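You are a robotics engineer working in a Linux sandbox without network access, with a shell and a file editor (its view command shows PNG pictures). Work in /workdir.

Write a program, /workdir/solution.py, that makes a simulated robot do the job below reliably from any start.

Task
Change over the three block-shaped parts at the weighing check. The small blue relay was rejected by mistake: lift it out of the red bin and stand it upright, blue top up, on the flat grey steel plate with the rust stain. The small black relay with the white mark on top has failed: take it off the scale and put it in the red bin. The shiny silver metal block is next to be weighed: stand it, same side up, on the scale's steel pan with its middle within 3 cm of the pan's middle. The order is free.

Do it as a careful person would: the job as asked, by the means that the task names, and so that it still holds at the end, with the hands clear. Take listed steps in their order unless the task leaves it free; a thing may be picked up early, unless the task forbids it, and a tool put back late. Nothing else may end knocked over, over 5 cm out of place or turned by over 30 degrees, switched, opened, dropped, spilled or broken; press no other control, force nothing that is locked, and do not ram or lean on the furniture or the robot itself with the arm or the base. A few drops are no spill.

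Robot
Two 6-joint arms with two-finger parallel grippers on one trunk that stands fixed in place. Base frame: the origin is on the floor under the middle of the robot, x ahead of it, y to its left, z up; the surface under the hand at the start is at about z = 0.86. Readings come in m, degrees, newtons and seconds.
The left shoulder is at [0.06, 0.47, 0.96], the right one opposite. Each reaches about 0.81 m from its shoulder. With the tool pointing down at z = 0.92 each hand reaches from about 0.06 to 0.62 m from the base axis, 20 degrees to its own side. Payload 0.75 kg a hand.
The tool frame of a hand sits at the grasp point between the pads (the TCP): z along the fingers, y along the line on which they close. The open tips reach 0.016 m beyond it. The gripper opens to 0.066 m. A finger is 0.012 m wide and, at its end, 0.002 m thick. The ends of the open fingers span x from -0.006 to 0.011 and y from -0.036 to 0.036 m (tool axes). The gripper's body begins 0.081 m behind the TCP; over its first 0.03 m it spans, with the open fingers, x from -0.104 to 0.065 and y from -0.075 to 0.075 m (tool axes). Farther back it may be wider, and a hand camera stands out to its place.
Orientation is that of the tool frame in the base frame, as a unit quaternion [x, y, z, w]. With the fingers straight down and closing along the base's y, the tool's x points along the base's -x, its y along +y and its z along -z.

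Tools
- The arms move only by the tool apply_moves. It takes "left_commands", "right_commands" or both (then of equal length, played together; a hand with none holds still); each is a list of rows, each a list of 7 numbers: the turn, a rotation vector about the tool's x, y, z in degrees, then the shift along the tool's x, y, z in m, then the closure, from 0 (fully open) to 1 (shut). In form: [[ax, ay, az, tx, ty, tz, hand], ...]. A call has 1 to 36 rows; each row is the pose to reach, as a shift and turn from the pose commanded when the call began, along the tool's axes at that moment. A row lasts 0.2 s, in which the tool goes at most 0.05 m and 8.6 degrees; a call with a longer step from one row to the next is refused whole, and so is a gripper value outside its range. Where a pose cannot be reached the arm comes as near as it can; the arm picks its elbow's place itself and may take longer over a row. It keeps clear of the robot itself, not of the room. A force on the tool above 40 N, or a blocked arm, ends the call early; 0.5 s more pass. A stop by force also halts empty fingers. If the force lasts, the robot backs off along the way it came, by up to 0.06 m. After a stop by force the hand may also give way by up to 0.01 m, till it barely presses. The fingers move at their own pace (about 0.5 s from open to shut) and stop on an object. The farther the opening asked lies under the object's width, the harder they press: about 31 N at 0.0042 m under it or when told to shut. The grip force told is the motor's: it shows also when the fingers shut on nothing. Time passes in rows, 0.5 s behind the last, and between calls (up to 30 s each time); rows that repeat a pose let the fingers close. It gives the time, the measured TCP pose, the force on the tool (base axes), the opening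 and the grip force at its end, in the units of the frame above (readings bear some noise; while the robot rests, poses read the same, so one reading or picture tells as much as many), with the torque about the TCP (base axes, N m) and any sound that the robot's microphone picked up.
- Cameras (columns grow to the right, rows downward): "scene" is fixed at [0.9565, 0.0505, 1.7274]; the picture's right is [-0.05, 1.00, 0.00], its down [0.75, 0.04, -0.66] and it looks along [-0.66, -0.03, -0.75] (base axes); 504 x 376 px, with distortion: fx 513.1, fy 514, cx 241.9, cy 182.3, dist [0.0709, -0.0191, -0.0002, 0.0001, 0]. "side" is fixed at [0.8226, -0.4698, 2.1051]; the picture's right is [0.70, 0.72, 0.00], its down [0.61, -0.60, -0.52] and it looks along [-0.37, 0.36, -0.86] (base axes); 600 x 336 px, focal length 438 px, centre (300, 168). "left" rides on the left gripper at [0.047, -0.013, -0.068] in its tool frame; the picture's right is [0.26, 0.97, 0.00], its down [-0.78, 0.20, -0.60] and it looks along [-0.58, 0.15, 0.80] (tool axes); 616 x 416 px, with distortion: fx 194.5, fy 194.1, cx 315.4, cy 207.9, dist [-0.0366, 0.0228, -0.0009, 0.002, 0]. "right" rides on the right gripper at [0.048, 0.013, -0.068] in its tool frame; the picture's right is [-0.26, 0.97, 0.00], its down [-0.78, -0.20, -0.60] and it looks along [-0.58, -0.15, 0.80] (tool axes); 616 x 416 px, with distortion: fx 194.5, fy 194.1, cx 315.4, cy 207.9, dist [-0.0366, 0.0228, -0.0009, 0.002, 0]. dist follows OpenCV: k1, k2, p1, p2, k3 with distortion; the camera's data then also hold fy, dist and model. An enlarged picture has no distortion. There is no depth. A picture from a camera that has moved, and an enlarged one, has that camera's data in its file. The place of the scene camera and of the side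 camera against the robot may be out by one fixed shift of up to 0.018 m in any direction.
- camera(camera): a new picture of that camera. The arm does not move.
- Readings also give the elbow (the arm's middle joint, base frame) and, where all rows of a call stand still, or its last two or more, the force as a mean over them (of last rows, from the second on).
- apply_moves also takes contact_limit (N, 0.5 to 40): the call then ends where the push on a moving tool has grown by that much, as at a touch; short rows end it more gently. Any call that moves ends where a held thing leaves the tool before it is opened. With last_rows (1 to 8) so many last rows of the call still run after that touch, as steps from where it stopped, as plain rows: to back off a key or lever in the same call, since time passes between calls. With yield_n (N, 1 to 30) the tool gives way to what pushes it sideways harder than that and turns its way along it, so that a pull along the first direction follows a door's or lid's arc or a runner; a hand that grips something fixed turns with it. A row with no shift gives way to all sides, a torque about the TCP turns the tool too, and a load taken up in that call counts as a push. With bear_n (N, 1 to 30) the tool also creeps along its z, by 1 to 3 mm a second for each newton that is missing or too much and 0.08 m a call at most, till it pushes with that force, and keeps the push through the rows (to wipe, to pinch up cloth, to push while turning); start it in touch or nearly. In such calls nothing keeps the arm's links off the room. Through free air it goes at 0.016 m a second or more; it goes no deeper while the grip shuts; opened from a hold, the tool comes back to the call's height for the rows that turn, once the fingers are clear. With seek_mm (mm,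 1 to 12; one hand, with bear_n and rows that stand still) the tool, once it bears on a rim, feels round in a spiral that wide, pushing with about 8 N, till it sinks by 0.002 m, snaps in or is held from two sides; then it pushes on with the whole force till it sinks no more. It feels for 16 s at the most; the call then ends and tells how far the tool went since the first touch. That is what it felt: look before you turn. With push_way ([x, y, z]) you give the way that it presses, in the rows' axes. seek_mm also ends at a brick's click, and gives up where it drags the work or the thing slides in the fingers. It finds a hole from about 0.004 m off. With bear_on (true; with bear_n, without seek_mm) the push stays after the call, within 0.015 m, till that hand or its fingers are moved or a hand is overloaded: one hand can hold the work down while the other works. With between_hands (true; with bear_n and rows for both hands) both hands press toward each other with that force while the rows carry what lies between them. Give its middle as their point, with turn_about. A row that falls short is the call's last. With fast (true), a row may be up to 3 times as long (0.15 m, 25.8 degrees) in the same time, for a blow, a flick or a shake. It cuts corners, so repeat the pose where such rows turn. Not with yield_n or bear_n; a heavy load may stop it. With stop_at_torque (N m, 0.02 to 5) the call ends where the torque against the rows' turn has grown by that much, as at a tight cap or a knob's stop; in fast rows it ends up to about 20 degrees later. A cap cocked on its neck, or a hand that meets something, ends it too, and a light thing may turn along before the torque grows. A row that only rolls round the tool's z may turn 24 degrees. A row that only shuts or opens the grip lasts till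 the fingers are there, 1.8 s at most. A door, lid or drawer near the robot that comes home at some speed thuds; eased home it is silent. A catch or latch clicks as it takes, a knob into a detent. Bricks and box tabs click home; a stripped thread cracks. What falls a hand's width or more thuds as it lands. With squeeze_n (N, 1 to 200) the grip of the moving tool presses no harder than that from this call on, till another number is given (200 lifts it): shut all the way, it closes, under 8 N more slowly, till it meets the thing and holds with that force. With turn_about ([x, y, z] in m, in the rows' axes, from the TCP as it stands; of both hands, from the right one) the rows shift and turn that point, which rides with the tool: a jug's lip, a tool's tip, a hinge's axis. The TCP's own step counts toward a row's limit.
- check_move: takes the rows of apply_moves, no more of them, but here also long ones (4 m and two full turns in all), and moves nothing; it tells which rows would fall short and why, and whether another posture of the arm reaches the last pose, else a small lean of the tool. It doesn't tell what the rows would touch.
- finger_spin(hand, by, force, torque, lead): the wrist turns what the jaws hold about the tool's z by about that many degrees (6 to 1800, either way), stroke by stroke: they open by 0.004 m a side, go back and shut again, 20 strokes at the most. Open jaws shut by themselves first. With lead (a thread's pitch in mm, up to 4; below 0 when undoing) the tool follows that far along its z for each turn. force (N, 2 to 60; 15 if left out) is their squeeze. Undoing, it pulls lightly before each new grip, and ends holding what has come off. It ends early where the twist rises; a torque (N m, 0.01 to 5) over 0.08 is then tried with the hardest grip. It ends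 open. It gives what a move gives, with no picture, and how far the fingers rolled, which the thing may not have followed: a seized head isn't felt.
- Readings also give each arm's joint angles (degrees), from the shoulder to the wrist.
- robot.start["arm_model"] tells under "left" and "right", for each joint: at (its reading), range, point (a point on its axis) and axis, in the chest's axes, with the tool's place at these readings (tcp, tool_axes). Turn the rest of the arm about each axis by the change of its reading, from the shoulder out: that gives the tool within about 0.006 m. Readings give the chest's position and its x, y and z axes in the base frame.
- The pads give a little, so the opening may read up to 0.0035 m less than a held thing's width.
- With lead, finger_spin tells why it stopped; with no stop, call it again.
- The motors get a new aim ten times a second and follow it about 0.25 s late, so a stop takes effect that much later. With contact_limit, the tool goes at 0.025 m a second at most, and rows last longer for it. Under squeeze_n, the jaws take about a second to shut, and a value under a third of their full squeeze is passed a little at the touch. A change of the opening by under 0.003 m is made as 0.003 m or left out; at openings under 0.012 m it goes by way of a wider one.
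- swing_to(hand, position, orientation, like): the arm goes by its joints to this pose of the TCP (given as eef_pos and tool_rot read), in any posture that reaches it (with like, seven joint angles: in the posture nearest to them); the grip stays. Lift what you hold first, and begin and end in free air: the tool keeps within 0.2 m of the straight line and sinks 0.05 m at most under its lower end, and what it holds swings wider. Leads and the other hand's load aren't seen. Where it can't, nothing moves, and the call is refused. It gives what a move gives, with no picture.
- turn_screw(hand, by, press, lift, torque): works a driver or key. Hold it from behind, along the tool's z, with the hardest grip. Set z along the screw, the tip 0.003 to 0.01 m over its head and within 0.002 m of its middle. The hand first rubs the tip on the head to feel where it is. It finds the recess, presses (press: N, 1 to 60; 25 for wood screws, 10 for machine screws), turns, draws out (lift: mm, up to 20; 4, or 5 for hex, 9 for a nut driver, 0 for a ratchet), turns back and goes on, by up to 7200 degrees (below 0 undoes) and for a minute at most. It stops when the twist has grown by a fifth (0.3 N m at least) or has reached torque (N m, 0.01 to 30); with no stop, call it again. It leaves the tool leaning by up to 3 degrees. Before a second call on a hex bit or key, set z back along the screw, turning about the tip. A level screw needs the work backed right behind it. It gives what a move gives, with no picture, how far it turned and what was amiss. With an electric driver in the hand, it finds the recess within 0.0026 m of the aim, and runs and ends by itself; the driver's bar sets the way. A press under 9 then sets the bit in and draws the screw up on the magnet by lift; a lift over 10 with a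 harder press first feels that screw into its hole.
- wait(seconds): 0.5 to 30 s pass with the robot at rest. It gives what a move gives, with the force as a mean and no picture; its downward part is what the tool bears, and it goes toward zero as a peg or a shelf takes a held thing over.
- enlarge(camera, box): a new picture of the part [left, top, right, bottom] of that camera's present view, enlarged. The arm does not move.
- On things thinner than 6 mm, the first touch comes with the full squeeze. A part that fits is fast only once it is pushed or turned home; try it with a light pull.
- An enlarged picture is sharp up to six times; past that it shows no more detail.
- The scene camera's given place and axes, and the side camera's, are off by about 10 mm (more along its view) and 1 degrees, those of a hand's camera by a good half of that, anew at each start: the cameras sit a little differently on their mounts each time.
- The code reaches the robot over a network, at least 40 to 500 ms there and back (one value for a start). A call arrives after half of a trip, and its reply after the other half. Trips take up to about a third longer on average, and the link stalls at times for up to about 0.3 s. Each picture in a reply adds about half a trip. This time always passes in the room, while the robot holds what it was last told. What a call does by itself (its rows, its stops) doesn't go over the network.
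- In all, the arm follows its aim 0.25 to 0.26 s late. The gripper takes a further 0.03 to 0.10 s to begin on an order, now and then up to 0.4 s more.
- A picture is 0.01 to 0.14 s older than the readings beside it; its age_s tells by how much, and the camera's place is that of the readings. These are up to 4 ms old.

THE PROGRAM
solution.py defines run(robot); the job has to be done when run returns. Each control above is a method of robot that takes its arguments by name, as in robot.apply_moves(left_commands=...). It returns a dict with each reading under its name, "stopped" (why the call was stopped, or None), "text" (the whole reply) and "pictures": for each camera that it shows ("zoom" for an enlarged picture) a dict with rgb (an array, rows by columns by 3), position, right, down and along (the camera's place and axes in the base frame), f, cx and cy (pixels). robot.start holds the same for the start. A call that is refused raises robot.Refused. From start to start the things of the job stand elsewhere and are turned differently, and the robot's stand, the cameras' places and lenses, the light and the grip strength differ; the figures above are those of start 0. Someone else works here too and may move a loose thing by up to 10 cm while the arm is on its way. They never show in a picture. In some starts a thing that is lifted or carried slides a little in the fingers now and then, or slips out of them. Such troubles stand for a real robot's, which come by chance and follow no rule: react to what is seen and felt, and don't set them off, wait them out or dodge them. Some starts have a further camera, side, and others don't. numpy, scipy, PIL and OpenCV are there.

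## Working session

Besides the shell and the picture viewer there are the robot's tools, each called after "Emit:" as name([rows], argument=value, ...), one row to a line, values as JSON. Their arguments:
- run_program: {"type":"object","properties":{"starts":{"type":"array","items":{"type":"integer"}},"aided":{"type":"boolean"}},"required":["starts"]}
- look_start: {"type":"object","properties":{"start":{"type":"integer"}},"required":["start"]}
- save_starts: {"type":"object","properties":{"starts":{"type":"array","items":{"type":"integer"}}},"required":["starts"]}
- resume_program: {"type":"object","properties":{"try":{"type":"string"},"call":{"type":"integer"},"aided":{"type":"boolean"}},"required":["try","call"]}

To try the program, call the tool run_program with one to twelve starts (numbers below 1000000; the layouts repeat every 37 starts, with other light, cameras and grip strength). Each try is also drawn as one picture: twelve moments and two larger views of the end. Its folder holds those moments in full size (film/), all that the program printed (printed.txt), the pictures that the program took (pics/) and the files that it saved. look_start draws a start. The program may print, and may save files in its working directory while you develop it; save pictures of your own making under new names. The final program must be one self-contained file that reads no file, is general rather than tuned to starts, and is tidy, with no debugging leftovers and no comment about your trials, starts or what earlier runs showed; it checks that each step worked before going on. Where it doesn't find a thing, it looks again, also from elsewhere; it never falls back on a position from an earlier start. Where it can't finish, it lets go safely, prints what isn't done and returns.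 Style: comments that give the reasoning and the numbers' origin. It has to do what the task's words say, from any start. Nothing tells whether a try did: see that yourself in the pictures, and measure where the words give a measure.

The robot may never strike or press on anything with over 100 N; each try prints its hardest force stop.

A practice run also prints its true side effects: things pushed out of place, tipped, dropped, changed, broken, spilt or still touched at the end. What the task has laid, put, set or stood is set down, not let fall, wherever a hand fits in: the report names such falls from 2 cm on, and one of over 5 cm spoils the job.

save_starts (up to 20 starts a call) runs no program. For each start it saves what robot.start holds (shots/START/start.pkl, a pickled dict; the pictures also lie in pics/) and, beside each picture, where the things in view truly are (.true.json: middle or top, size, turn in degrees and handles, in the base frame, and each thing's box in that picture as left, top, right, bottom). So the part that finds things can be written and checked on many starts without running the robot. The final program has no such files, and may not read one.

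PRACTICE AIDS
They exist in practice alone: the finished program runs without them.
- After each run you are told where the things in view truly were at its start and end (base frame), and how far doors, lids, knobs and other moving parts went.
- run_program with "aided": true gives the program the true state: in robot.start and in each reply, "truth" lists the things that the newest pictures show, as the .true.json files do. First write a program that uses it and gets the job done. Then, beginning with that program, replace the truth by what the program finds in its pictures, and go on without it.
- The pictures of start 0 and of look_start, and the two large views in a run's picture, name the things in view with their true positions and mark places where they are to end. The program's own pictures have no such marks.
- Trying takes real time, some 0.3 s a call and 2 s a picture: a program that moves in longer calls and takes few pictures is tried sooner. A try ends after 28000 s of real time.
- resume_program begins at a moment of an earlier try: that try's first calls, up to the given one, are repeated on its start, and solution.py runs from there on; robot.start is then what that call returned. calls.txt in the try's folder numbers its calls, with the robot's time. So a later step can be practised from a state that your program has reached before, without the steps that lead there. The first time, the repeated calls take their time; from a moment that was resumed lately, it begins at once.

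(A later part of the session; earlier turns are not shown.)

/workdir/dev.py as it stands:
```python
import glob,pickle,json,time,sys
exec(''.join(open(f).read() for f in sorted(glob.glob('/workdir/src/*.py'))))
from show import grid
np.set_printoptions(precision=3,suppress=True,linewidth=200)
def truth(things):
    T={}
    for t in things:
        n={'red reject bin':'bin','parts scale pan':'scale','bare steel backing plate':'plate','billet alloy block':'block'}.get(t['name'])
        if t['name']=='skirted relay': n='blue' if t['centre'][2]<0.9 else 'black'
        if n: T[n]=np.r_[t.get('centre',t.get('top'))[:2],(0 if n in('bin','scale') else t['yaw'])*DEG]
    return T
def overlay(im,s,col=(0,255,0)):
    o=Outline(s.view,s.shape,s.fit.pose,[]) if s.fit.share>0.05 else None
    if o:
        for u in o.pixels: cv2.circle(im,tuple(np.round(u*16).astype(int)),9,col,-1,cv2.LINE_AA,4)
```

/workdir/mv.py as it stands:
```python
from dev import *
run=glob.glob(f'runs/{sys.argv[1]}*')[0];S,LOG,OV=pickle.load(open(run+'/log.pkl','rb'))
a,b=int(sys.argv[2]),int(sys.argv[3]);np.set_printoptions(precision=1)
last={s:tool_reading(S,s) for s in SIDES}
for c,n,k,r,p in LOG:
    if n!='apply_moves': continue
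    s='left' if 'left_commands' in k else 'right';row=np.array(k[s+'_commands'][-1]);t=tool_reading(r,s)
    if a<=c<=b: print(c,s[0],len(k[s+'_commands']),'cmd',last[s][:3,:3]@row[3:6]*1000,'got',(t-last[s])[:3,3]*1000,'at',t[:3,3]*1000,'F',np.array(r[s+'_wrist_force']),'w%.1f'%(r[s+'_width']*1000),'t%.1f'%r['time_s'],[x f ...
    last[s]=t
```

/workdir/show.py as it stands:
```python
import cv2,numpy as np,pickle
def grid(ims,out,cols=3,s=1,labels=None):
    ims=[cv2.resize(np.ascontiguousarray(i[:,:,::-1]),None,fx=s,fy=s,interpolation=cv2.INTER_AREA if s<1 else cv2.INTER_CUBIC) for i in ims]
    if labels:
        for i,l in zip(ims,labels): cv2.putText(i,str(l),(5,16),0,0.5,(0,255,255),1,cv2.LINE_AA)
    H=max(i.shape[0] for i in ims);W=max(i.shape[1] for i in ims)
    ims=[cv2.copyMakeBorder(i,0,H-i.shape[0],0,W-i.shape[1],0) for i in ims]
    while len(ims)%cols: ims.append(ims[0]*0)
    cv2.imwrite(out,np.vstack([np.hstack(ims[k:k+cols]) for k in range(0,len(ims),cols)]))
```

```bash
cd /workdir; for s in 3 12; do echo == $s; cat runs/009_start$s/trace.txt | cut -c1-220; done
```

```text
== 3
  0 FIND ['red bin', 'scale', 'steel plate', 'blue relay', 'black relay', 'silver block']
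  4   afresh red bin scene 0.75 (480,21,0) z860
  4  locate red bin True (480,21,0) z860 [(0.3, (49, 2)), (0.3, (49, 2))]
  4   afresh scale scene 0.87 (439,-276,0) z860
  4  locate scale True (439,-276,0) z860 [(0.52, (43, -28))]
  5  mount left True [ 4.6 -7.7 -5.3]
  7  mount right True [-1.1  1.3  0.3]
  8   afresh steel plate left 0.57 (311,172,86) z860
  8  locate steel plate True (311,172,87) z860 [(0.93, (31, 17)), (0.93, (31, 17)), (0.92, (31, 17))]
  8   afresh blue relay scene 0.80 (455,46,4) z864
  8  locate blue relay True (457,47,3) z864 [(0.27, (45, 5)), (0.25, (46, 5)), (0.24, (46, 4)), (0.2, (45, 4)), (0.09, (46, 5))]
  8   afresh black relay side 0.72 (375,-250,-42) z910
  8  locate black relay True (376,-248,-48) z910 [(0.32, (38, -25)), (0.31, (38, -25)), (0.31, (38, -25)), (0.31, (37, -25)), (0.27, (39, -26)), (0.16, (37, -24)), (-0.32, (39, -23))]
  8   afresh silver block right 0.55 (336,-30,14) z860
  8  locate silver block True (337,-30,16) z860 [(0.22, (34, -3)), (0.21, (34, -3)), (0.2, (34, -3))]
  8 TAKE blue relay left (458,48,3) z864 w27 tilt5 h33 yaw93 cost5.3
 17   refresh blue relay left True m0.88 c0.98 s1.00 (456,48,1) z864
 22   refresh blue relay left True m0.85 c0.91 s1.00 (456,49,1) z864
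 23   fingers 0 -> 27.1 33.3
 23 DELIVER blue relay left (array([308., 174., 870.]), 0, 0.0)
 35   in hand m0.92 s0.52 [-0.6  0.   1.2] [ 0.1  0.  -0. ]
 38   touch [13.4, 0.1] dz -1.2 Fz [6.1, 7.7, 10.4]
 42   refresh blue relay left True m0.84 c1.00 s1.00 (309,173,-91) z870
 42 TAKE black relay right (376,-248,-48) z910 w27 tilt-5 h27 yaw42 cost6.4
 51   afresh black relay right 0.81 (365,-299,-46) z910
 51   refresh black relay right True m0.05 c0.00 s1.00 (365,-299,-46) z910
 51 MISHAP the black relay is not as planned for
 51 TAKE black relay right (365,-299,-46) z910 w27 tilt-5 h27 yaw44 cost6.4
 57   refresh black relay right True m0.87 c1.00 s1.00 (366,-299,-46) z910
 61   refresh black relay right True m0.84 c1.00 s0.94 (366,-299,-46) z910
 62   fingers 0 -> 26.9 33.0
 62 DELIVER black relay right (array([268.,  30., 860.]), 120, np.float64(6.3))
 71   in hand m0.78 s0.58 [0.2 0.  0.2] [-0.   0.9 -0.1]
 74   touch [15.8, -0.0] dz -0.2 Fz [7.0, 16.4, 12.3]
 78   refresh black relay right True m0.90 c1.00 s1.00 (268,34,30) z860
 78 TAKE black relay left (268,34,30) z860 w27 tilt5 h27 yaw-60 cost3.3
 91   refresh black relay left True m0.89 c1.00 s1.00 (269,34,31) z860
 95   refresh black relay left True m0.76 c1.00 s1.00 (269,34,31) z860
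 96   fingers 0 -> 26.9 33.1
 96 DELIVER black relay left (array([464.,  49., 864.]), 90, 0.0)
108   in hand m0.86 s0.54 [-1.2  0.2 -5. ] [0.1 2.  0.1]
111   touch [7.2, -0.0] dz 1.6 Fz [4.7, 7.4, 6.5]
115   refresh black relay left True m0.88 c1.00 s1.00 (464,47,180) z864
115 TAKE silver block right (335,-30,16) z860 w54 tilt-20 h28 yaw16 cost4.7
127   refresh silver block right True m0.67 c1.00 s1.00 (335,-30,16) z860
128    settle n1 [2.7 1.  4.4] [-0.  -0.6  0.4] lag [4.2 2.2 7.5]
132   refresh silver block right True m0.65 c0.97 s0.83 (335,-29,16) z860
133   fingers 0 -> 54.2 32.9
133 DELIVER silver block right (array([ 448., -262.,  910.]), 0, 0)
137    settle n0 [-0.6 -1.7  4.6] [-0.1  0.1 -0. ] lag [ 0.1 -2.  34.6]
143    settle n0 [ 0.5  0.7 -5.9] [0.1 0.6 0.1] lag [1.2 1.2 3.8]
144   in hand m0.81 s0.72 [-0.4  0.6  1.3] [ 0.3  2.3 -0.3]
148   touch [7.3, -0.0] dz 0.9 Fz [-2.6, 11.3, 9.5]
152   refresh silver block right True m0.62 c1.00 s1.00 (448,-260,-1) z910
161 CONFIRM True [np.float64(0.12), np.float64(0.05), np.float64(0.11), np.float64(-0.0)]
161 END cpu 16 sim 230.8 red b(494,49,-0) z860 scale(447,-262,-0) z860 steel(307,174,86) z860 blue (309,173,-91) z870 black(464,47,180) z864 silve(447,-260,-1) z910
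161 offsets [-0.4 -0.4  0.3  0.8 -1.7 -2.3] [-0.3 -0.3  0.5 -0.4 -0.2  0.9]
== 12
  0 FIND ['red bin', 'scale', 'steel plate', 'blue relay', 'black relay', 'silver block']
  4   afresh red bin scene 0.73 (532,205,-1) z860
  4  locate red bin True (532,205,-1) z860 [(0.28, (53, 21)), (0.28, (53, 21))]
  4   afresh scale scene 0.88 (479,-100,-0) z860
  4  locate scale True (479,-100,-0) z860 [(0.53, (48, -11))]
  5  mount left True [ 1.1  2.7 -6.4]
  7  mount right True [ 1.5 -8.3  9.4]
  8   afresh steel plate scene 0.84 (342,414,-24) z860
  8  locate steel plate True (348,413,-24) z860 [(1.19, (34, 41)), (1.19, (35, 42)), (1.17, (34, 42))]
  8   afresh blue relay side 0.68 (502,200,-3) z864
  8  locate blue relay True (504,199,-2) z864 [(0.31, (51, 20)), (0.31, (50, 20)), (0.31, (50, 20)), (0.3, (51, 20)), (0.24, (52, 19)), (-0.04, (48, 20))]
  8   afresh black relay scene 0.85 (371,-36,6) z910
  8  locate black relay True (371,-35,10) z910 [(0.45, (37, -4)), (0.45, (37, -4)), (0.44, (37, -3)), (0.44, (37, -3)), (0.44, (37, -4)), (0.25, (37, -4))]
  8   afresh silver block left 0.58 (380,274,-20) z860
  8  locate silver block True (380,274,-19) z860 [(0.22, (38, 27)), (0.21, (38, 27)), (-0.13, (35, 30)), (-0.13, (43, 42)), (-0.16, (33, 52))]
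  8 TAKE blue relay left (502,200,-2) z864 w27 tilt5 h27 yaw88 cost3.8
 16    settle n0 [-0.6  0.4 -5.7] [-0.5 -0.3  0.1] lag [-1.2  0.6 11.5]
 17   refresh blue relay left True m0.87 c1.00 s1.00 (504,199,-1) z864
 18    settle n1 [-0.7 -0.4 -6.3] [-1.1 -0.5 -0.6] lag [-2.   0.2  5.2]
 22   refresh blue relay left True m0.81 c0.89 s0.93 (503,199,0) z864
 23   fingers 0 -> 26.8 32.7
 23 DELIVER blue relay left (array([347., 413., 870.]), -90, 0.0)
 28    settle n1 [-0.8  0.1 -5.8] [-0.8 -0.4  0.1] lag [-1.1  0.  -5.5]
 38   in hand m0.92 s0.43 [-0.6 -0.1  3.1] [-0.6 -0.2  0.4]
 41   touch [10.6, 0.1] dz 0.8 Fz [5.9, 12.1, 8.8]
 45   refresh blue relay left True m0.87 c1.00 s1.00 (348,413,-179) z870
 45 TAKE black relay left (371,-37,10) z910 w27 tilt-20 h28 yaw-80 cost5.4
 53   refresh black relay left True m0.81 c1.00 s1.00 (371,-36,10) z910
 57   refresh black relay left True m0.77 c0.92 s1.00 (371,-37,10) z910
 58   fingers 0 -> 26.8 32.1
 58 DELIVER black relay left (array([318.,  90., 860.]), -90, np.float64(4.5))
 60    settle n1 [-0.6 -0.9  5.8] [ 0.1 -0.7  0. ] lag [ 1.6 -2.9 27.3]
 62    settle n0 [ 0.4  0.8 -5. ] [-0.   0.3 -0.3] lag [ 0.9  0.9 18.8]
 64    settle n0 [ 0.  -0.7 -5.8] [ 0.6  0.6 -0.2] lag [ 1.1 -1.3  1.5]
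 65   in hand m0.90 s0.54 [ 2.7 -0.1  4. ] [-0.4 -1.6  0.2]
 69   touch [10.6, -0.0] dz 1.8 Fz [7.2, 10.4, 9.6]
 73   refresh black relay left True m0.77 c1.00 s1.00 (320,89,0) z860
 73 TAKE black relay left (320,89,0) z860 w27 tilt0 h27 yaw-90 cost1.5
 83   refresh black relay left True m0.90 c1.00 s1.00 (320,89,0) z860
 87   refresh black relay left True m0.70 c0.99 s0.96 (320,89,0) z860
 88   fingers 0 -> 26.8 32.0
 88 DELIVER black relay left (array([514., 189., 864.]), -90, 0.2)
100   in hand m0.94 s0.54 [-0.6 -0.1  1.5] [-0.   1.2  0. ]
103   touch [9.9, 0.0] dz 1.2 Fz [4.7, 13.1, 11.2]
107   refresh black relay left True m0.90 c1.00 s1.00 (515,188,-0) z864
107 TAKE silver block left (380,272,-18) z860 w54 tilt-20 h28 yaw-18 cost9.5
117   refresh silver block left True m0.75 c1.00 s1.00 (380,272,-17) z860
121   refresh silver block left True m0.74 c1.00 s0.82 (380,272,-17) z860
122   fingers 0 -> 54.0 32.1
122 DELIVER silver block left (array([418., -30., 910.]), -60, np.float64(4.2))
134   in hand m0.56 s0.70 [ 0.9 -0.   2.1] [-1.   4.2  0.5]
135    settle n0 [ 0.4 -1.9  4.4] [ 0.2 -0.4  0.2] lag [ 1.9 -3.8 11.8]
137   touch [6.1, -0.2] dz 1.7 Fz [-7.6, -2.9, -3.1]
141   refresh silver block left True m0.57 c1.00 s1.00 (417,-29,-61) z910
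141 TAKE silver block right (417,-29,-61) z910 w43 tilt-20 h28 yaw29 cost0.7
149    settle n0 [-0.5  0.3  7.6] [-0.3 -0.9  0.3] lag [-0.5 -0.5 16. ]
150   refresh silver block right True m0.78 c1.00 s1.00 (419,-27,-61) z910
157   refresh silver block right True m0.70 c1.00 s0.92 (419,-27,-61) z910
158   fingers 0 -> 40.8 31.7
158 DELIVER silver block right (array([ 497., -112.,  910.]), 0, 0)
161    settle n2 [-0.8 -1.9  4.2] [-0.3 -0.2  0.1] lag [-0.6  0.2 30.3]
166   in hand m0.74 s0.66 [ 0.5  0.3 -0.5] [-0.4  3.7 -0.1]
169   touch [16.8, 0.0] dz -1.0 Fz [2.1, 14.4, 10.3]
173   refresh silver block right True m0.58 c1.00 s1.00 (494,-111,-88) z910
182 CONFIRM True [np.float64(0.13), np.float64(-0.0), np.float64(0.16), np.float64(0.09)]
182 END cpu 18 sim 272.9 red b(543,199,-0) z860 scale(498,-112,0) z860 steel(345,412,-24) z860 blue (347,413,-179) z870 black(516,188,-1) z864 silve(494,-111,-88) z910
182 offsets [ 0.9 -0.6  0.1 -1.7  0.   1.4] [-0.8 -0.8  1.2  2.1 -0.9 -2.5]
```

Emit:
run_program(starts=[38,39,41,42,43,44,45,52], aided=true)

```text
start 38: the program ran to its end; ended at 229 s after 158 calls; force stops 0; side effects: none; picture: runs/010_start38/film.png
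truly, at the start (base frame, m): skirted relay middle [0.45, 0.1, 0.887], turned -90.0 degrees; bare steel backing plate middle [0.352, 0.286, 0.865], turned -110.0 degrees; skirted relay middle [0.406, -0.226, 0.933], turned 2.0 degrees; red reject bin middle [0.49, 0.1, 0.922], turned -90.0 degrees; billet alloy block middle [0.288, 0.059, 0.883], turned -53.0 degrees; parts scale pan top [0.445, -0.21, 0.91], turned -180.0 degrees; scale tare key middle [0.265, -0.32, 0.894], slid to -0.0 (shut 0.0, open 0.002); scale power key middle [0.265, -0.27, 0.894], slid to -0.0 (shut 0.0, open 0.002); parts scale middle [0.41, -0.21, 0.885], turned -180.0 degrees
truly, at the end (base frame, m): skirted relay middle [0.354, 0.29, 0.893], turned 74.0 degrees; bare steel backing plate middle [0.352, 0.286, 0.865], turned -110.0 degrees; skirted relay middle [0.461, 0.092, 0.887], turned 89.0 degrees; red reject bin middle [0.49, 0.1, 0.922], turned -90.0 degrees; billet alloy block middle [0.446, -0.215, 0.933], turned 0.0 degrees; parts scale pan top [0.445, -0.21, 0.91], turned -180.0 degrees; scale power key middle [0.265, -0.27, 0.894], slid to -0.0 (shut 0.0, open 0.002); parts scale middle [0.41, -0.21, 0.885], turned -180.0 degrees; scale tare key middle [0.265, -0.32, 0.894], slid to -0.0 (shut 0.0, open 0.002); wire brush middle [0.3, 0.6, 0.88], turned -90.0 degrees
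truly, parts that move: scale tare key slides from 0 (shut) to 2 (open) mm: -0 at the start, -0 to -0 on the way, -0 at the end; scale power key slides from 0 (shut) to 2 (open) mm: -0 at the start, -0 to -0 on the way, -0 at the end; degreaser spray bottle trigger turns from 0 (shut) to 20 (open) degrees: -0 at the start, -0 to -0 on the way, -0 at the end

start 39: the program ran to its end; ended at 206 s after 157 calls; force stops 0; side effects: none; picture: runs/010_start39/film.png
truly, at the start (base frame, m): skirted relay middle [0.45, 0.15, 0.887], turned -90.0 degrees; bare steel backing plate middle [0.305, 0.296, 0.865], turned -172.0 degrees; skirted relay middle [0.37, -0.115, 0.933], turned -20.0 degrees; red reject bin middle [0.49, 0.15, 0.922], turned -90.0 degrees; billet alloy block middle [0.291, 0.073, 0.883], turned -92.0 degrees; parts scale pan top [0.445, -0.16, 0.91], turned -180.0 degrees; scale tare key middle [0.265, -0.27, 0.894], slid to -0.0 (shut 0.0, open 0.002); scale power key middle [0.265, -0.22, 0.894], slid to -0.0 (shut 0.0, open 0.002); parts scale middle [0.41, -0.16, 0.885], turned -180.0 degrees
truly, at the end (base frame, m): skirted relay middle [0.304, 0.295, 0.893], turned -91.0 degrees; bare steel backing plate middle [0.305, 0.296, 0.865], turned -172.0 degrees; skirted relay middle [0.461, 0.142, 0.887], turned 0.0 degrees; red reject bin middle [0.49, 0.15, 0.922], turned -90.0 degrees; billet alloy block middle [0.451, -0.162, 0.933], turned 2.0 degrees; parts scale pan top [0.445, -0.16, 0.91], turned 180.0 degrees; scale power key middle [0.265, -0.22, 0.894], slid to -0.0 (shut 0.0, open 0.002); parts scale middle [0.41, -0.16, 0.885], turned 180.0 degrees; scale tare key middle [0.265, -0.27, 0.894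], slid to -0.0 (shut 0.0, open 0.002)
truly, parts that move: scale tare key slides from 0 (shut) to 2 (open) mm: -0 at the start, -0 to -0 on the way, -0 at the end; scale power key slides from 0 (shut) to 2 (open) mm: -0 at the start, -0 to -0 on the way, -0 at the end; degreaser spray bottle trigger turns from 0 (shut) to 20 (open) degrees: -0 at the start, -0 to -0 on the way, -0 at the end

start 41: the program ran to its end; ended at 303 s after 175 calls; force stops 6, the hardest at 40 N; side effects: none; picture: runs/010_start41/film.png
truly, at the start (base frame, m): skirted relay middle [0.45, 0.2, 0.887], turned -90.0 degrees; bare steel backing plate middle [0.295, 0.352, 0.865], turned 89.0 degrees; skirted relay middle [0.387, -0.067, 0.933], turned -105.0 degrees; red reject bin middle [0.49, 0.2, 0.922], turned -90.0 degrees; billet alloy block middle [0.239, 0.18, 0.883], turned 167.0 degrees; parts scale pan top [0.445, -0.11, 0.91], turned -180.0 degrees; scale tare key middle [0.265, -0.22, 0.894], slid to -0.0 (shut 0.0, open 0.002); scale power key middle [0.265, -0.17, 0.894], slid to -0.0 (shut 0.0, open 0.002)
truly, at the end (base frame, m): skirted relay middle [0.296, 0.354, 0.893], turned 75.0 degrees; bare steel backing plate middle [0.295, 0.352, 0.865], turned 89.0 degrees; skirted relay middle [0.464, 0.187, 0.887], turned -90.0 degrees; red reject bin middle [0.49, 0.2, 0.922], turned -90.0 degrees; billet alloy block middle [0.449, -0.109, 0.933], turned -178.0 degrees; parts scale pan top [0.445, -0.11, 0.91], turned -180.0 degrees; scale power key middle [0.265, -0.17, 0.894], slid to -0.0 (shut 0.0, open 0.002); scale tare key middle [0.265, -0.22, 0.894], slid to -0.0 (shut 0.0, open 0.002); parts scale middle [0.41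, -0.11, 0.885], turned -180.0 degrees; intake tube middle [0.716, -0.231, 0.911], turned -90.0 degrees
truly, parts that move: scale tare key slides from 0 (shut) to 2 (open) mm: -0 at the start, -0 to -0 on the way, -0 at the end; scale power key slides from 0 (shut) to 2 (open) mm: -0 at the start, -0 to -0 on the way, -0 at the end
the black relay is not as planned for; trying again
the right arm was stopped: stopped in row 2 (right hand): the force on the tool passed its limit at 40 N (the readings are from after the stop); the commanded pose is now the measured one; trying again
the right arm was stopped: stopped in row 3 (right hand): the force on the tool passed its limit at 40 N (the readings are from after the stop); the commanded pose is now the measured one; trying again
the right arm was stopped: stopped in row 1 (right hand): the force on the tool passed its limit at 40 N (the readings are from after the stop); the commanded pose is now the measured one; trying again
the right arm was stopped: stopped in row 3 (right hand): the force on the tool passed its limit at 40 N (the readings are from after the stop); the commanded pose is now the measured one; trying again
the right arm was stopped: stopped in row 2 (right hand): the force on the tool passed its limit at 40 N (the readings are from after the stop); the commanded pose is now the measured one; trying again
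the right arm was stopped: stopped in row 3 (right hand): the force on the tool passed its limit at 40 N (the readings are from after the stop); the commanded pose is now the measured one; trying again

start 42: the program ran to its end; ended at 394 s after 245 calls; force stops 0; side effects: none; picture: runs/010_start42/film.png
truly, at the start (base frame, m): skirted relay middle [0.45, 0.2, 0.887], turned -90.0 degrees; bare steel backing plate middle [0.286, 0.332, 0.865], turned 79.0 degrees; skirted relay middle [0.349, -0.219, 0.933], turned 136.0 degrees; red reject bin middle [0.49, 0.2, 0.922], turned -90.0 degrees; billet alloy block middle [0.286, 0.152, 0.883], turned -118.0 degrees; parts scale pan top [0.445, -0.11, 0.91], turned -180.0 degrees; scale tare key middle [0.265, -0.22, 0.894], slid to -0.0 (shut 0.0, open 0.002); scale power key middle [0.265, -0.17, 0.894], slid to -0.0 (shut 0.0, open 0.002)
truly, at the end (base frame, m): skirted relay middle [0.289, 0.332, 0.893], turned -75.0 degrees; bare steel backing plate middle [0.286, 0.332, 0.865], turned 79.0 degrees; skirted relay middle [0.462, 0.199, 0.887], turned -179.0 degrees; red reject bin middle [0.49, 0.2, 0.922], turned -90.0 degrees; billet alloy block middle [0.445, -0.108, 0.933], turned 137.0 degrees; parts scale pan top [0.445, -0.11, 0.91], turned -180.0 degrees; scale power key middle [0.265, -0.17, 0.894], slid to -0.0 (shut 0.0, open 0.002); scale tare key middle [0.265, -0.22, 0.894], slid to -0.0 (shut 0.0, open 0.002); parts scale middle [0.41, -0.11, 0.885], turned -180.0 degrees; intake tube middle [0.716, -0.231, 0.911], turned -90.0 degrees
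truly, parts that move: scale tare key slides from 0 (shut) to 2 (open) mm: -0 at the start, -0 to -0 on the way, -0 at the end; scale power key slides from 0 (shut) to 2 (open) mm: -0 at the start, -0 to -0 on the way, -0 at the end
the black relay is not as planned for; trying again
the silver block is not where it was; trying again
the silver block is not where it was; trying again
the silver block is not standing where it was set down; trying again

start 43: the program ran to its end; ended at 322 s after 191 calls; force stops 0; side effects: billet block tipped; picture: runs/010_start43/film.png
truly, at the start (base frame, m): skirted relay middle [0.45, 0.15, 0.887], turned -90.0 degrees; bare steel backing plate middle [0.302, 0.34, 0.865], turned -28.0 degrees; skirted relay middle [0.34, -0.21, 0.933], turned -171.0 degrees; red reject bin middle [0.49, 0.15, 0.922], turned -90.0 degrees; billet alloy block middle [0.248, 0.089, 0.883], turned 65.0 degrees; parts scale pan top [0.445, -0.16, 0.91], turned -180.0 degrees; scale tare key middle [0.265, -0.27, 0.894], slid to -0.0 (shut 0.0, open 0.002); scale power key middle [0.265, -0.22, 0.894], slid to -0.0 (shut 0.0, open 0.002); parts scale middle [0.41, -0.16, 0.885], turned -180.0 degrees
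truly, at the end (base frame, m): skirted relay middle [0.304, 0.342, 0.893], turned -91.0 degrees; bare steel backing plate middle [0.302, 0.34, 0.865], turned -28.0 degrees; skirted relay middle [0.46, 0.148, 0.887], turned -90.0 degrees; red reject bin middle [0.49, 0.15, 0.922], turned -90.0 degrees; billet alloy block middle [0.448, -0.16, 0.933], turned 29.0 degrees; parts scale pan top [0.445, -0.16, 0.91], turned -180.0 degrees; scale power key middle [0.265, -0.22, 0.894], slid to -0.0 (shut 0.0, open 0.002); parts scale middle [0.41, -0.16, 0.885], turned -180.0 degrees; scale tare key middle [0.265, -0.27, 0.894], slid to -0.0 (shut 0.0, open 0.002)
truly, parts that move: scale tare key slides from 0 (shut) to 2 (open) mm: -0 at the start, -0 to -0 on the way, -0 at the end; scale power key slides from 0 (shut) to 2 (open) mm: -0 at the start, -0 to -0 on the way, -0 at the end; degreaser spray bottle trigger turns from 0 (shut) to 20 (open) degrees: -0 at the start, -0 to -0 on the way, -0 at the end
the silver block has slipped out; trying again

start 44: the program ran to its end; ended at 418 s after 282 calls; force stops 0; side effects: none; picture: runs/010_start44/film.png
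truly, at the start (base frame, m): skirted relay middle [0.45, 0.15, 0.887], turned -90.0 degrees; bare steel backing plate middle [0.284, 0.314, 0.865], turned 6.0 degrees; skirted relay middle [0.326, -0.169, 0.933], turned -133.0 degrees; red reject bin middle [0.49, 0.15, 0.922], turned -90.0 degrees; billet alloy block middle [0.31, 0.112, 0.883], turned -18.0 degrees; parts scale pan top [0.445, -0.16, 0.91], turned -180.0 degrees; scale tare key middle [0.265, -0.27, 0.894], slid to -0.0 (shut 0.0, open 0.002); scale power key middle [0.265, -0.22, 0.894], slid to -0.0 (shut 0.0, open 0.002); parts scale middle [0.41, -0.16, 0.885], turned -180.0 degrees
truly, at the end (base frame, m): skirted relay middle [0.286, 0.314, 0.893], turned 74.0 degrees; bare steel backing plate middle [0.284, 0.314, 0.865], turned 6.0 degrees; skirted relay middle [0.462, 0.138, 0.887], turned -91.0 degrees; red reject bin middle [0.49, 0.15, 0.922], turned -90.0 degrees; billet alloy block middle [0.453, -0.157, 0.933], turned -78.0 degrees; parts scale pan top [0.445, -0.16, 0.91], turned 180.0 degrees; scale power key middle [0.265, -0.22, 0.894], slid to -0.0 (shut 0.0, open 0.002); scale tare key middle [0.265, -0.27, 0.894], slid to -0.0 (shut 0.0, open 0.002); parts scale middle [0.41, -0.16, 0.885], turned 180.0 degrees
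truly, parts that move: scale tare key slides from 0 (shut) to 2 (open) mm: -0 at the start, -0 to -0 on the way, -0 at the end; scale power key slides from 0 (shut) to 2 (open) mm: -0 at the start, -0 to -0 on the way, -0 at the end; degreaser spray bottle trigger turns from 0 (shut) to 20 (open) degrees: -0 at the start, -0 to -0 on the way, -0 at the end
the black relay is not standing where it was set down; trying again
the silver block is not where it was; trying again
the silver block is not where it was; trying again
the silver block is not where it was; trying again

start 45: the program ran to its end; ended at 245 s after 155 calls; force stops 1, the hardest at 40 N; side effects: none; picture: runs/010_start45/film.png
truly, at the start (base frame, m): skirted relay middle [0.45, 0.15, 0.887], turned -90.0 degrees; bare steel backing plate middle [0.327, 0.303, 0.865], turned 15.0 degrees; skirted relay middle [0.38, -0.22, 0.933], turned -49.0 degrees; red reject bin middle [0.49, 0.15, 0.922], turned -90.0 degrees; billet alloy block middle [0.246, 0.103, 0.883], turned 44.0 degrees; parts scale pan top [0.445, -0.16, 0.91], turned 180.0 degrees; scale power key middle [0.265, -0.22, 0.894], slid to -0.0 (shut 0.0, open 0.002); parts scale middle [0.41, -0.16, 0.885], turned 180.0 degrees; scale tare key middle [0.265, -0.27, 0.894], slid to -0.0 (shut 0.0, open 0.002)
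truly, at the end (base frame, m): skirted relay middle [0.327, 0.303, 0.893], turned -90.0 degrees; bare steel backing plate middle [0.327, 0.303, 0.865], turned 15.0 degrees; skirted relay middle [0.463, 0.139, 0.887], turned 1.0 degrees; red reject bin middle [0.49, 0.15, 0.922], turned -90.0 degrees; billet alloy block middle [0.448, -0.156, 0.933], turned 0.0 degrees; parts scale pan top [0.445, -0.16, 0.91], turned 180.0 degrees; scale power key middle [0.265, -0.22, 0.894], slid to -0.0 (shut 0.0, open 0.002); parts scale middle [0.41, -0.16, 0.885], turned 180.0 degrees; scale tare key middle [0.265, -0.27, 0.894], slid to -0.0 (shut 0.0, open 0.002)
truly, parts that move: scale power key slides from 0 (shut) to 2 (open) mm: -0 at the start, -0 to -0 on the way, -0 at the end; scale tare key slides from 0 (shut) to 2 (open) mm: -0 at the start, -0 to -0 on the way, -0 at the end
the right arm was stopped: stopped in row 3 (right hand): the force on the tool passed its limit at 40 N (the readings are from after the stop); the commanded pose is now the measured one; trying again

start 52: the program ran to its end; ended at 254 s after 186 calls; force stops 0; side effects: none; picture: runs/010_start52/film.png
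truly, at the start (base frame, m): skirted relay middle [0.5, 0.2, 0.887], turned -90.0 degrees; bare steel backing plate middle [0.323, 0.308, 0.865], turned 82.0 degrees; skirted relay middle [0.42, -0.214, 0.933], turned 129.0 degrees; red reject bin middle [0.54, 0.2, 0.922], turned -90.0 degrees; billet alloy block middle [0.3, 0.12, 0.883], turned -94.0 degrees; parts scale pan top [0.495, -0.11, 0.91], turned -180.0 degrees; scale tare key middle [0.315, -0.22, 0.894], slid to -0.0 (shut 0.0, open 0.002); scale power key middle [0.315, -0.17, 0.894], slid to -0.0 (shut 0.0, open 0.002); parts scale middle [0.46, -0.11, 0.885], turned -180.0 degrees
truly, at the end (base frame, m): skirted relay middle [0.325, 0.309, 0.893], turned -91.0 degrees; bare steel backing plate middle [0.323, 0.308, 0.865], turned 82.0 degrees; skirted relay middle [0.515, 0.18, 0.887], turned 91.0 degrees; red reject bin middle [0.54, 0.2, 0.922], turned -90.0 degrees; billet alloy block middle [0.495, -0.111, 0.933], turned -178.0 degrees; parts scale pan top [0.495, -0.11, 0.91], turned 180.0 degrees; scale power key middle [0.315, -0.17, 0.894], slid to -0.0 (shut 0.0, open 0.002); scale tare key middle [0.315, -0.22, 0.894], slid to -0.0 (shut 0.0, open 0.002); parts scale middle [0.46, -0.11, 0.885], turned 180.0 degrees
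truly, parts that move: scale tare key slides from 0 (shut) to 2 (open) mm: -0 at the start, -0 to -0 on the way, -0 at the end; scale power key slides from 0 (shut) to 2 (open) mm: -0 at the start, -0 to -0 on the way, -0 at the end
```

```bash
cd /workdir; for s in 43; do echo == $s; sed -n '/TAKE silver/,$p' runs/010_start$s/trace.txt | cut -c1-260; done; echo; grep -n -B3 -A1 STOPPED runs/010_start41/trace.txt | cut -c1-120 | head -40;  grep -n -B3 -A1 STOPPED runs/010_start45/trace.txt | cut -c1-120
```

```text
== 43
109 TAKE silver block right (248,93,64) z860 w54 tilt-20 h28 yaw64 cost4.7
120   refresh silver block right True m0.66 c1.00 s1.00 (249,93,64) z860
121    settle n1 [ 2.8  1.5 -4.1] [-0.1  0.2  0.2] lag [ 1.4  1.8 21.4]
125   refresh silver block right True m0.65 c0.97 s0.82 (249,93,64) z860
126   fingers 0 -> 54.0 32.8
126 DELIVER silver block right (array([ 448., -156.,  910.]), 0, 0)
131 STOPPED stopped in row 5 (right hand): the held thing left the tool; the commanded pose is now the measured one | time_s: 218.6 left_eef_pos: [0.2956, 0.4186, 1.1543] left_tool_rot: [0.019, 0.999, -0.032, -0.003] left_wrist_force: [-2.2, 0.5, -1.2] left_wr
131 MISHAP the silver block has slipped out
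134 FIND ['silver block']
140   afresh silver block scene 0.52 (337,114,-47) z860
140  locate silver block True (337,114,-43) z860 [(0.32, (34, 11)), (0.31, (34, 11)), (0.31, (33, 11)), (0.31, (34, 11)), (0.21, (34, 11)), (0.2, (33, 11)), (0.19, (34, 12)), (0.09, (34, 11))]
140 TAKE silver block right (337,114,-43) z860 w43 tilt30 h26 yaw227 cost6.4
151   refresh silver block right True m0.65 c1.00 s1.00 (336,113,-42) z860
152    settle n1 [-2.  -0.1  4.3] [ 0.3  0.5 -0. ] lag [-0.2 -0.9 -7. ]
156   refresh silver block right True m0.65 c1.00 s0.91 (336,112,-41) z860
157   fingers 0 -> 41.1 33.0
157 DELIVER silver block right (array([ 447., -157.,  910.]), -60, 0)
162    settle n1 [-0.8 -1.3 -4.7] [-0.1 -0.5 -0.3] lag [-3.2 -4.6 25. ]
175   in hand m0.77 s0.66 [-1.1  0.3  0.7] [1.2 1.9 0. ]
179   touch [10.2, 0.0] dz 0.6 Fz [-0.4, 9.4, 7.2]
183   refresh silver block right True m0.70 c1.00 s1.00 (448,-157,29) z910
191 CONFIRM True [np.float64(0.16), np.float64(-0.0), np.float64(0.15), np.float64(0.1)]
191 END cpu 24 sim 319.6 red b(491,154,0) z860 scale(446,-157,-0) z860 steel(303,343,-28) z860 blue (306,345,1) z870 black(461,151,91) z864 silve(448,-156,29) z910
191 offsets [-1.2  0.1 -0.4  3.1  0.2 -3. ] [-0.5 -0.1 -0.3  2.1  0.3  2.8]

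51-139   refresh silver block right True m0.62 c0.81 s0.94 (239,182,-15) z860
52-141   fingers 0 -> 40.9 32.9
53-141 DELIVER silver block right (array([ 442., -112.,  910.]), 90, 0)
54:143 STOPPED stopped in row 2 (right hand): the force on the tool passed its limit at 40 N (the readings are from afte
55-143 MISHAP the right arm was stopped: stopped in row 2 (right hand): the force on the tool passed its limit at 40 N (
56-143 DELIVER silver block right (array([ 442., -112.,  910.]), 90, 0)
57:145 STOPPED stopped in row 3 (right hand): the force on the tool passed its limit at 40 N (the readings are from afte
58-145 MISHAP the right arm was stopped: stopped in row 3 (right hand): the force on the tool passed its limit at 40 N (
59-145 DELIVER silver block right (array([ 442., -112.,  910.]), 90, 0)
60:147 STOPPED stopped in row 1 (right hand): the force on the tool passed its limit at 40 N (the readings are from afte
61-147 MISHAP the right arm was stopped: stopped in row 1 (right hand): the force on the tool passed its limit at 40 N (
62-147 DELIVER silver block right (array([ 442., -112.,  910.]), 90, 0)
63:148 STOPPED stopped in row 3 (right hand): the force on the tool passed its limit at 40 N (the readings are from afte
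64-148 MISHAP the right arm was stopped: stopped in row 3 (right hand): the force on the tool passed its limit at 40 N (
65-148 DELIVER silver block right (array([ 442., -112.,  910.]), 90, 0)
66:150 STOPPED stopped in row 2 (right hand): the force on the tool passed its limit at 40 N (the readings are from afte
67-150 MISHAP the right arm was stopped: stopped in row 2 (right hand): the force on the tool passed its limit at 40 N (
68-150 DELIVER silver block right (array([ 442., -112.,  910.]), 90, 0)
69:151 STOPPED stopped in row 3 (right hand): the force on the tool passed its limit at 40 N (the readings are from afte
70-151 MISHAP the right arm was stopped: stopped in row 3 (right hand): the force on the tool passed its limit at 40 N (
44-127   refresh silver block right True m0.63 c1.00 s0.88 (245,102,43) z860
45-129   fingers 0 -> 41.0 32.1
46-129 DELIVER silver block right (array([ 442., -162.,  910.]), 90, 0)
47:131 STOPPED stopped in row 3 (right hand): the force on the tool passed its limit at 40 N (the readings are from afte
48-131 MISHAP the right arm was stopped: stopped in row 3 (right hand): the force on the tool passed its limit at 40 N (
```

View /workdir/runs/010_start43/film.png

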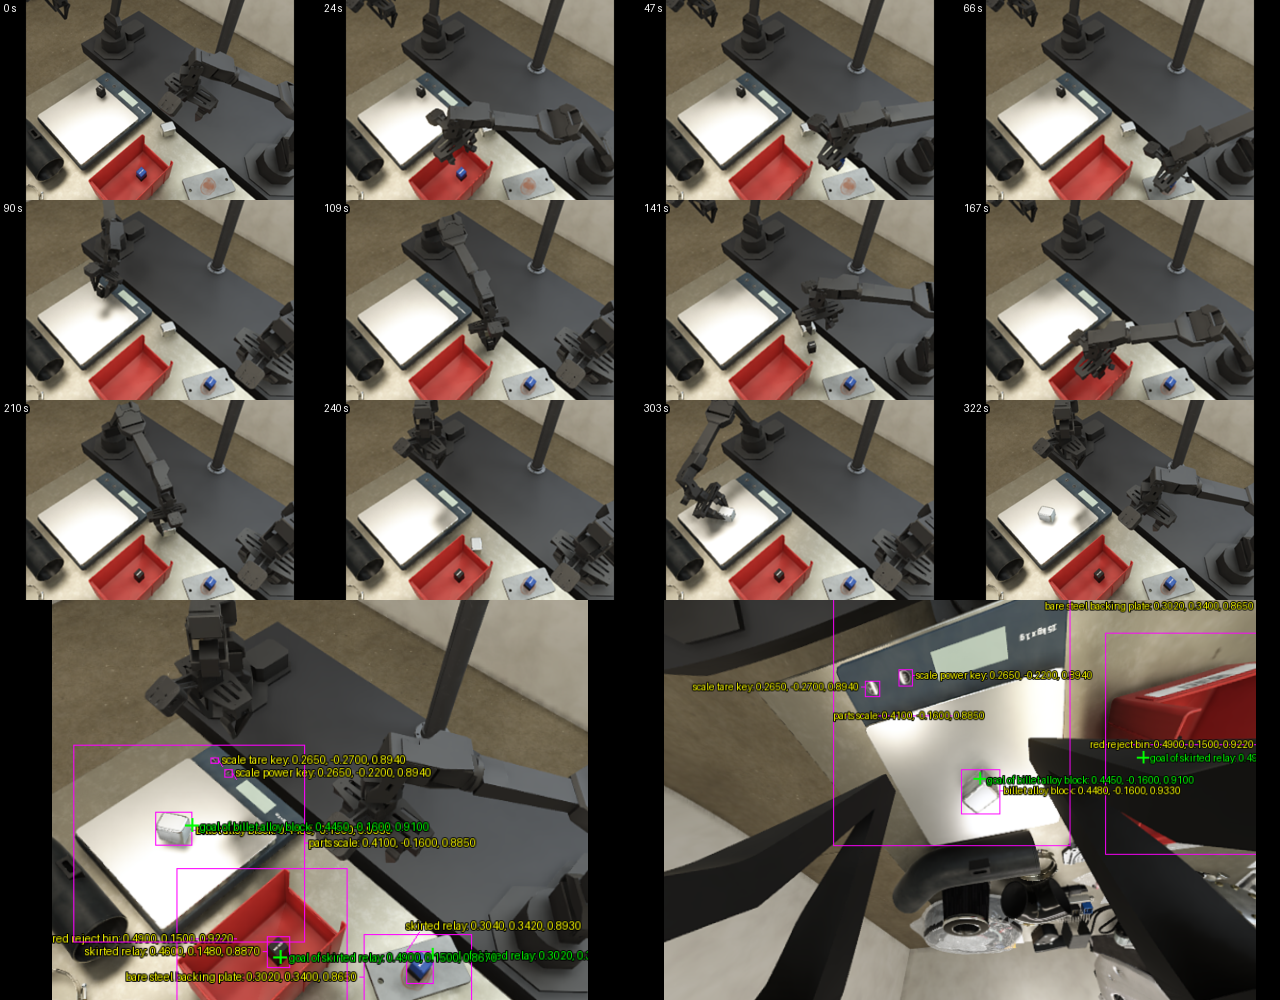

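```bash
cd /workdir; python3 mv.py 010_start43 124 134; cat > tt.py <<'E'
import sys,pickle,glob
run=glob.glob(f'runs/{sys.argv[1]}*')[0];S,LOG,OV=pickle.load(open(run+'/log.pkl','rb'))
name=sys.argv[2];last=None
for c,n,k,r,p in LOG:
    t=r.get('truth')
    if not t: continue
    ths=t['things'] if isinstance(t,dict) and 'things' in t else t
    for x in ths:
        if name in x['name']:
            d={a:b for a,b in x.items() if a not in('box','name','boxes')}
            if d!=last: print(c,d)
            last=d
E
python3 tt.py 010_start43 billet | cut -c1-300; python3 - <<'E'
import pickle
S,LOG,OV=pickle.load(open('/workdir/runs/010_start43/log.pkl','rb'))
print(LOG[130][3]['text'])
E
```

```text
124 r 1 cmd [  0.7  -0.  -18.1] got [  1.9  -0.2 -18. ] at [250.5  94.1 884.5] F [1.  4.5 5.8] w66.0 t208.0 []
126 r 2 cmd [0. 0. 0.] got [-0.3 -0.3 -0.8] at [250.2  93.8 883.7] F [ -3.6 -13.    2.3] w54.0 t210.2 []
127 r 3 cmd [ 0.7  0.1 42.9] got [-0.2 -3.3 17.8] at [250.   90.5 901.5] F [-3.  -9.8 -8.2] w54.0 t211.7 []
128 r 3 cmd [ 2.1  6.5 67.7] got [ 0.7  5.5 56. ] at [250.7  96.  957.5] F [ -0.4  -0.3 -11.1] w54.0 t213.2 []
129 r 1 cmd [ 0.1 -2.6  3.3] got [0.3 0.2 8.8] at [251.   96.2 966.3] F [ 9.6 31.1  1.3] w54.0 t214.2 []
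130 r 6 cmd [ 54.6 -70.9   3.3] got [ 55.9 -69.1   5.4] at [306.9  27.1 971.7] F [10.5 24.5 -0.8] w54.0 t216.3 []
131 r 6 cmd [ 53.9 -70.2   1.2] got [ 38.7 -57.    5.7] at [345.6 -29.9 977.4] F [3.5 5.4 3.2] w0.0 t218.6 []
132 r 3 cmd [ 0.3 -0.1 37.1] got [-0.7 -1.  24.8] at [ 344.9  -30.9 1002.2] F [-2.2 -3.4 -8.2] w0.0 t220.1 []
133 r 2 cmd [ 1.6  1.5 37. ] got [ 2.6  2.1 34.3] at [ 347.5  -28.8 1036.5] F [-0.7 -0.9 -8.4] w0.0 t221.3 []
134 r 2 cmd [0. 0. 0.] got [ 0.  -0.4  4.1] at [ 347.5  -29.2 1040.6] F [-3.3 -5.5 -8.2] w66.0 t223.0 []
1 {'centre': [0.248, 0.089, 0.883], 'size': [0.043, 0.054, 0.046], 'yaw': 65.0, 'tilt': 0, 'foot_top_z': [0.86, 0.906]}
126 {'centre': [0.249, 0.089, 0.883], 'size': [0.043, 0.054, 0.046], 'yaw': 65.0, 'tilt': 0, 'foot_top_z': [0.86, 0.906]}
127 {'centre': [0.248, 0.085, 0.901], 'size': [0.043, 0.054, 0.046], 'yaw': 65.0, 'tilt': 3, 'foot_top_z': [0.877, 0.925]}
128 {'centre': [0.249, 0.091, 0.957], 'size': [0.043, 0.054, 0.046], 'yaw': 65.0, 'tilt': 1, 'foot_top_z': [0.933, 0.98]}
129 {'centre': [0.249, 0.091, 0.966], 'size': [0.043, 0.054, 0.046], 'yaw': 65.0, 'tilt': 1, 'foot_top_z': [0.942, 0.989]}
130 {'centre': [0.303, 0.022, 0.971], 'size': [0.043, 0.054, 0.046], 'yaw': 47.0, 'tilt': 2, 'foot_top_z': [0.946, 0.995]}
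131 {'centre': [0.334, 0.109, 0.883], 'size': [0.043, 0.054, 0.046], 'yaw': -42.0, 'tilt': 180, 'foot_top_z': [0.86, 0.906]}
157 {'centre': [0.334, 0.108, 0.883], 'size': [0.043, 0.054, 0.046], 'yaw': -42.0, 'tilt': 180, 'foot_top_z': [0.86, 0.906]}
158 {'centre': [0.33, 0.104, 0.893], 'size': [0.043, 0.054, 0.046], 'yaw': -42.0, 'tilt': 178, 'foot_top_z': [0.869, 0.918]}
159 {'centre': [0.334, 0.112, 0.956], 'size': [0.043, 0.054, 0.046], 'yaw': -43.0, 'tilt': 178, 'foot_top_z': [0.932, 0.98]}
160 {'centre': [0.334, 0.111, 1.014], 'size': [0.043, 0.054, 0.046], 'yaw': -43.0, 'tilt': 179, 'foot_top_z': [0.99, 1.037]}
161 {'centre': [0.335, 0.11, 1.04], 'size': [0.043, 0.054, 0.046], 'yaw': -43.0, 'tilt': 179, 'foot_top_z': [1.017, 1.064]}
162 {'centre': [0.334, 0.11, 1.054], 'size': [0.043, 0.054, 0.046], 'yaw': -43.0, 'tilt': 177, 'foot_top_z': [1.029, 1.078]}
163 {'centre': [0.348, 0.071, 1.048], 'size': [0.043, 0.054, 0.046], 'yaw': -74.0, 'tilt': 159, 'foot_top_z': [1.015, 1.081]}
164 {'centre': [0.368, 0.032, 1.047], 'size': [0.043, 0.054, 0.046], 'yaw': -113.0, 'tilt': 142, 'foot_top_z': [1.008, 1.087]}
165 {'centre': [0.377, -0.004, 1.042], 'size': [0.043, 0.054, 0.046], 'yaw': -151.0, 'tilt': 129, 'foot_top_z': [1.001, 1.082]}
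166 {'centre': [0.388, -0.039, 1.042], 'size': [0.043, 0.054, 0.046], 'yaw': 177.0, 'tilt': 124, 'foot_top_z': [1.006, 1.077]}
167 {'centre': [0.394, -0.07, 1.043], 'size': [0.043, 0.054, 0.046], 'yaw': 144.0, 'tilt': 128, 'foot_top_z': [1.002, 1.084]}
168 {'centre': [0.406, -0.099, 1.047], 'size': [0.043, 0.054, 0.046], 'yaw': 105.0, 'tilt': 138, 'foot_top_z': [1.007, 1.087]}
169 {'centre': [0.419, -0.127, 1.059], 'size': [0.043, 0.054, 0.046], 'yaw': 66.0, 'tilt': 154, 'foot_top_z': [1.024, 1.093]}
170 {'centre': [0.438, -0.153, 1.053], 'size': [0.043, 0.054, 0.046], 'yaw': 34.0, 'tilt': 176, 'foot_top_z': [1.028, 1.079]}
171 {'centre': [0.445, -0.158, 1.049], 'size': [0.043, 0.054, 0.046], 'yaw': 29.0, 'tilt': 179, 'foot_top_z': [1.025, 1.073]}
172 {'centre': [0.446, -0.157, 1.02], 'size': [0.043, 0.054, 0.046], 'yaw': 29.0, 'tilt': 179, 'foot_top_z': [0.996, 1.044]}
173 {'centre': [0.445, -0.158, 0.987], 'size': [0.043, 0.054, 0.046], 'yaw': 29.0, 'tilt': 179, 'foot_top_z': [0.963, 1.011]}
174 {'centre': [0.445, -0.158, 0.974], 'size': [0.043, 0.054, 0.046], 'yaw': 29.0, 'tilt': 179, 'foot_top_z': [0.95, 0.998]}
175 {'centre': [0.445, -0.158, 0.972], 'size': [0.043, 0.054, 0.046], 'yaw': 29.0, 'tilt': 178, 'foot_top_z': [0.948, 0.996]}
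176 {'centre': [0.445, -0.159, 0.955], 'size': [0.043, 0.054, 0.046], 'yaw': 29.0, 'tilt': 179, 'foot_top_z': [0.931, 0.978]}
177 {'centre': [0.446, -0.161, 0.944], 'size': [0.043, 0.054, 0.046], 'yaw': 29.0, 'tilt': 178, 'foot_top_z': [0.92, 0.967]}
178 {'centre': [0.448, -0.16, 0.933], 'size': [0.043, 0.054, 0.046], 'yaw': 29.0, 'tilt': 179, 'foot_top_z': [0.91, 0.957]}
180 {'centre': [0.448, -0.16, 0.933], 'size': [0.043, 0.054, 0.046], 'yaw': 29.0, 'tilt': 180, 'foot_top_z': [0.91, 0.956]}
time_s: 218.6
left_eef_pos: [0.2956, 0.4186, 1.1543]
left_tool_rot: [0.019, 0.999, -0.032, -0.003]
left_wrist_force: [-2.2, 0.5, -1.2]
left_wrist_torque: [-0.08, 0.06, -0.07]
left_width: 0.0549
left_grasp_force: 0.0
left_joint angles: [9.3, -19.8, 0.0, 92.1, 3.9, 107.6, 8.2]
left_elbow: [0.0149, 0.477, 1.262]
right_eef_pos: [0.3456, -0.0299, 0.9774]
right_tool_rot: [-0.31, 0.937, 0.033, 0.157]
right_wrist_force: [3.5, 5.4, 3.2]
right_wrist_torque: [-0.28, 0.1, -0.04]
right_width: 0.0
right_grasp_force: 25.8
right_joint angles: [60.5, 23.1, 0.0, 75.6, -10.1, 65.6, 26.9]
right_elbow: [0.1451, -0.3199, 1.2131]
right joints allow a turn about the tool's z of: [140.0, -200.0]
chest position: [0.0001, 0.0001, 0.9599]
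chest axes: [[1.0, 0.0, 0.0], [0.0, 1.0, 0.0], [0.0, 0.0, 1.0]]
stopped in row 5 (right hand): the held thing left the tool; the commanded pose is now the measured one
```

```bash
cd /workdir; cat > raw.py <<'E'
import sys,pickle,cv2,numpy as np,glob
from show import grid
# raw.py RUN x0 y0 x1 y1 zoom call...
run=glob.glob(f'runs/{sys.argv[1]}*')[0];S,LOG,OV=pickle.load(open(run+'/log.pkl','rb'))
x0,y0,x1,y1=map(int,sys.argv[2:6]);z=float(sys.argv[6]);ims=[];lab=[]
for c in map(int,sys.argv[7:]):
    for l in LOG:
        if l[0]==c:
            for p in l[4].values(): ims.append(cv2.imdecode(p['rgb'],1)[y0:y1,x0:x1]);lab.append(c)
grid(ims,'v/a.png',min(len(ims),int(1600/((x1-x0)*z))),z,lab)
E
python3 raw.py 010_start43 230 40 430 290 2 120 125 151 156
```

```text
(no output)
```

View /workdir/v/a.png

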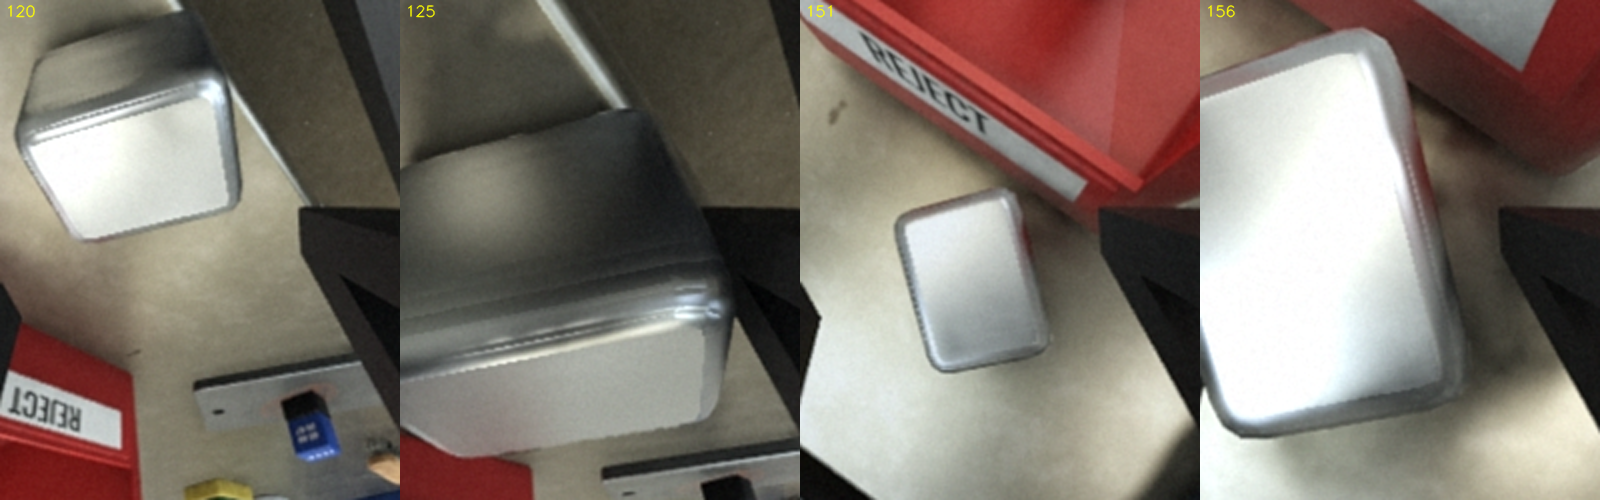

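```bash
cd /workdir; cp solution.py /tmp/sol_dev.py; cat > solution.py <<'E'
import cv2, numpy as np
def run(robot):
    for i,box in enumerate(([225,35,365,175],[250,110,390,250])):
        p=robot.enlarge(camera='right',box=box)['pictures']['zoom']
        print(p['rgb'].shape,p['f'])
        cv2.imwrite(f'z{i}.png',p['rgb'][:,:,::-1])
E
```

```text
(no output)
```

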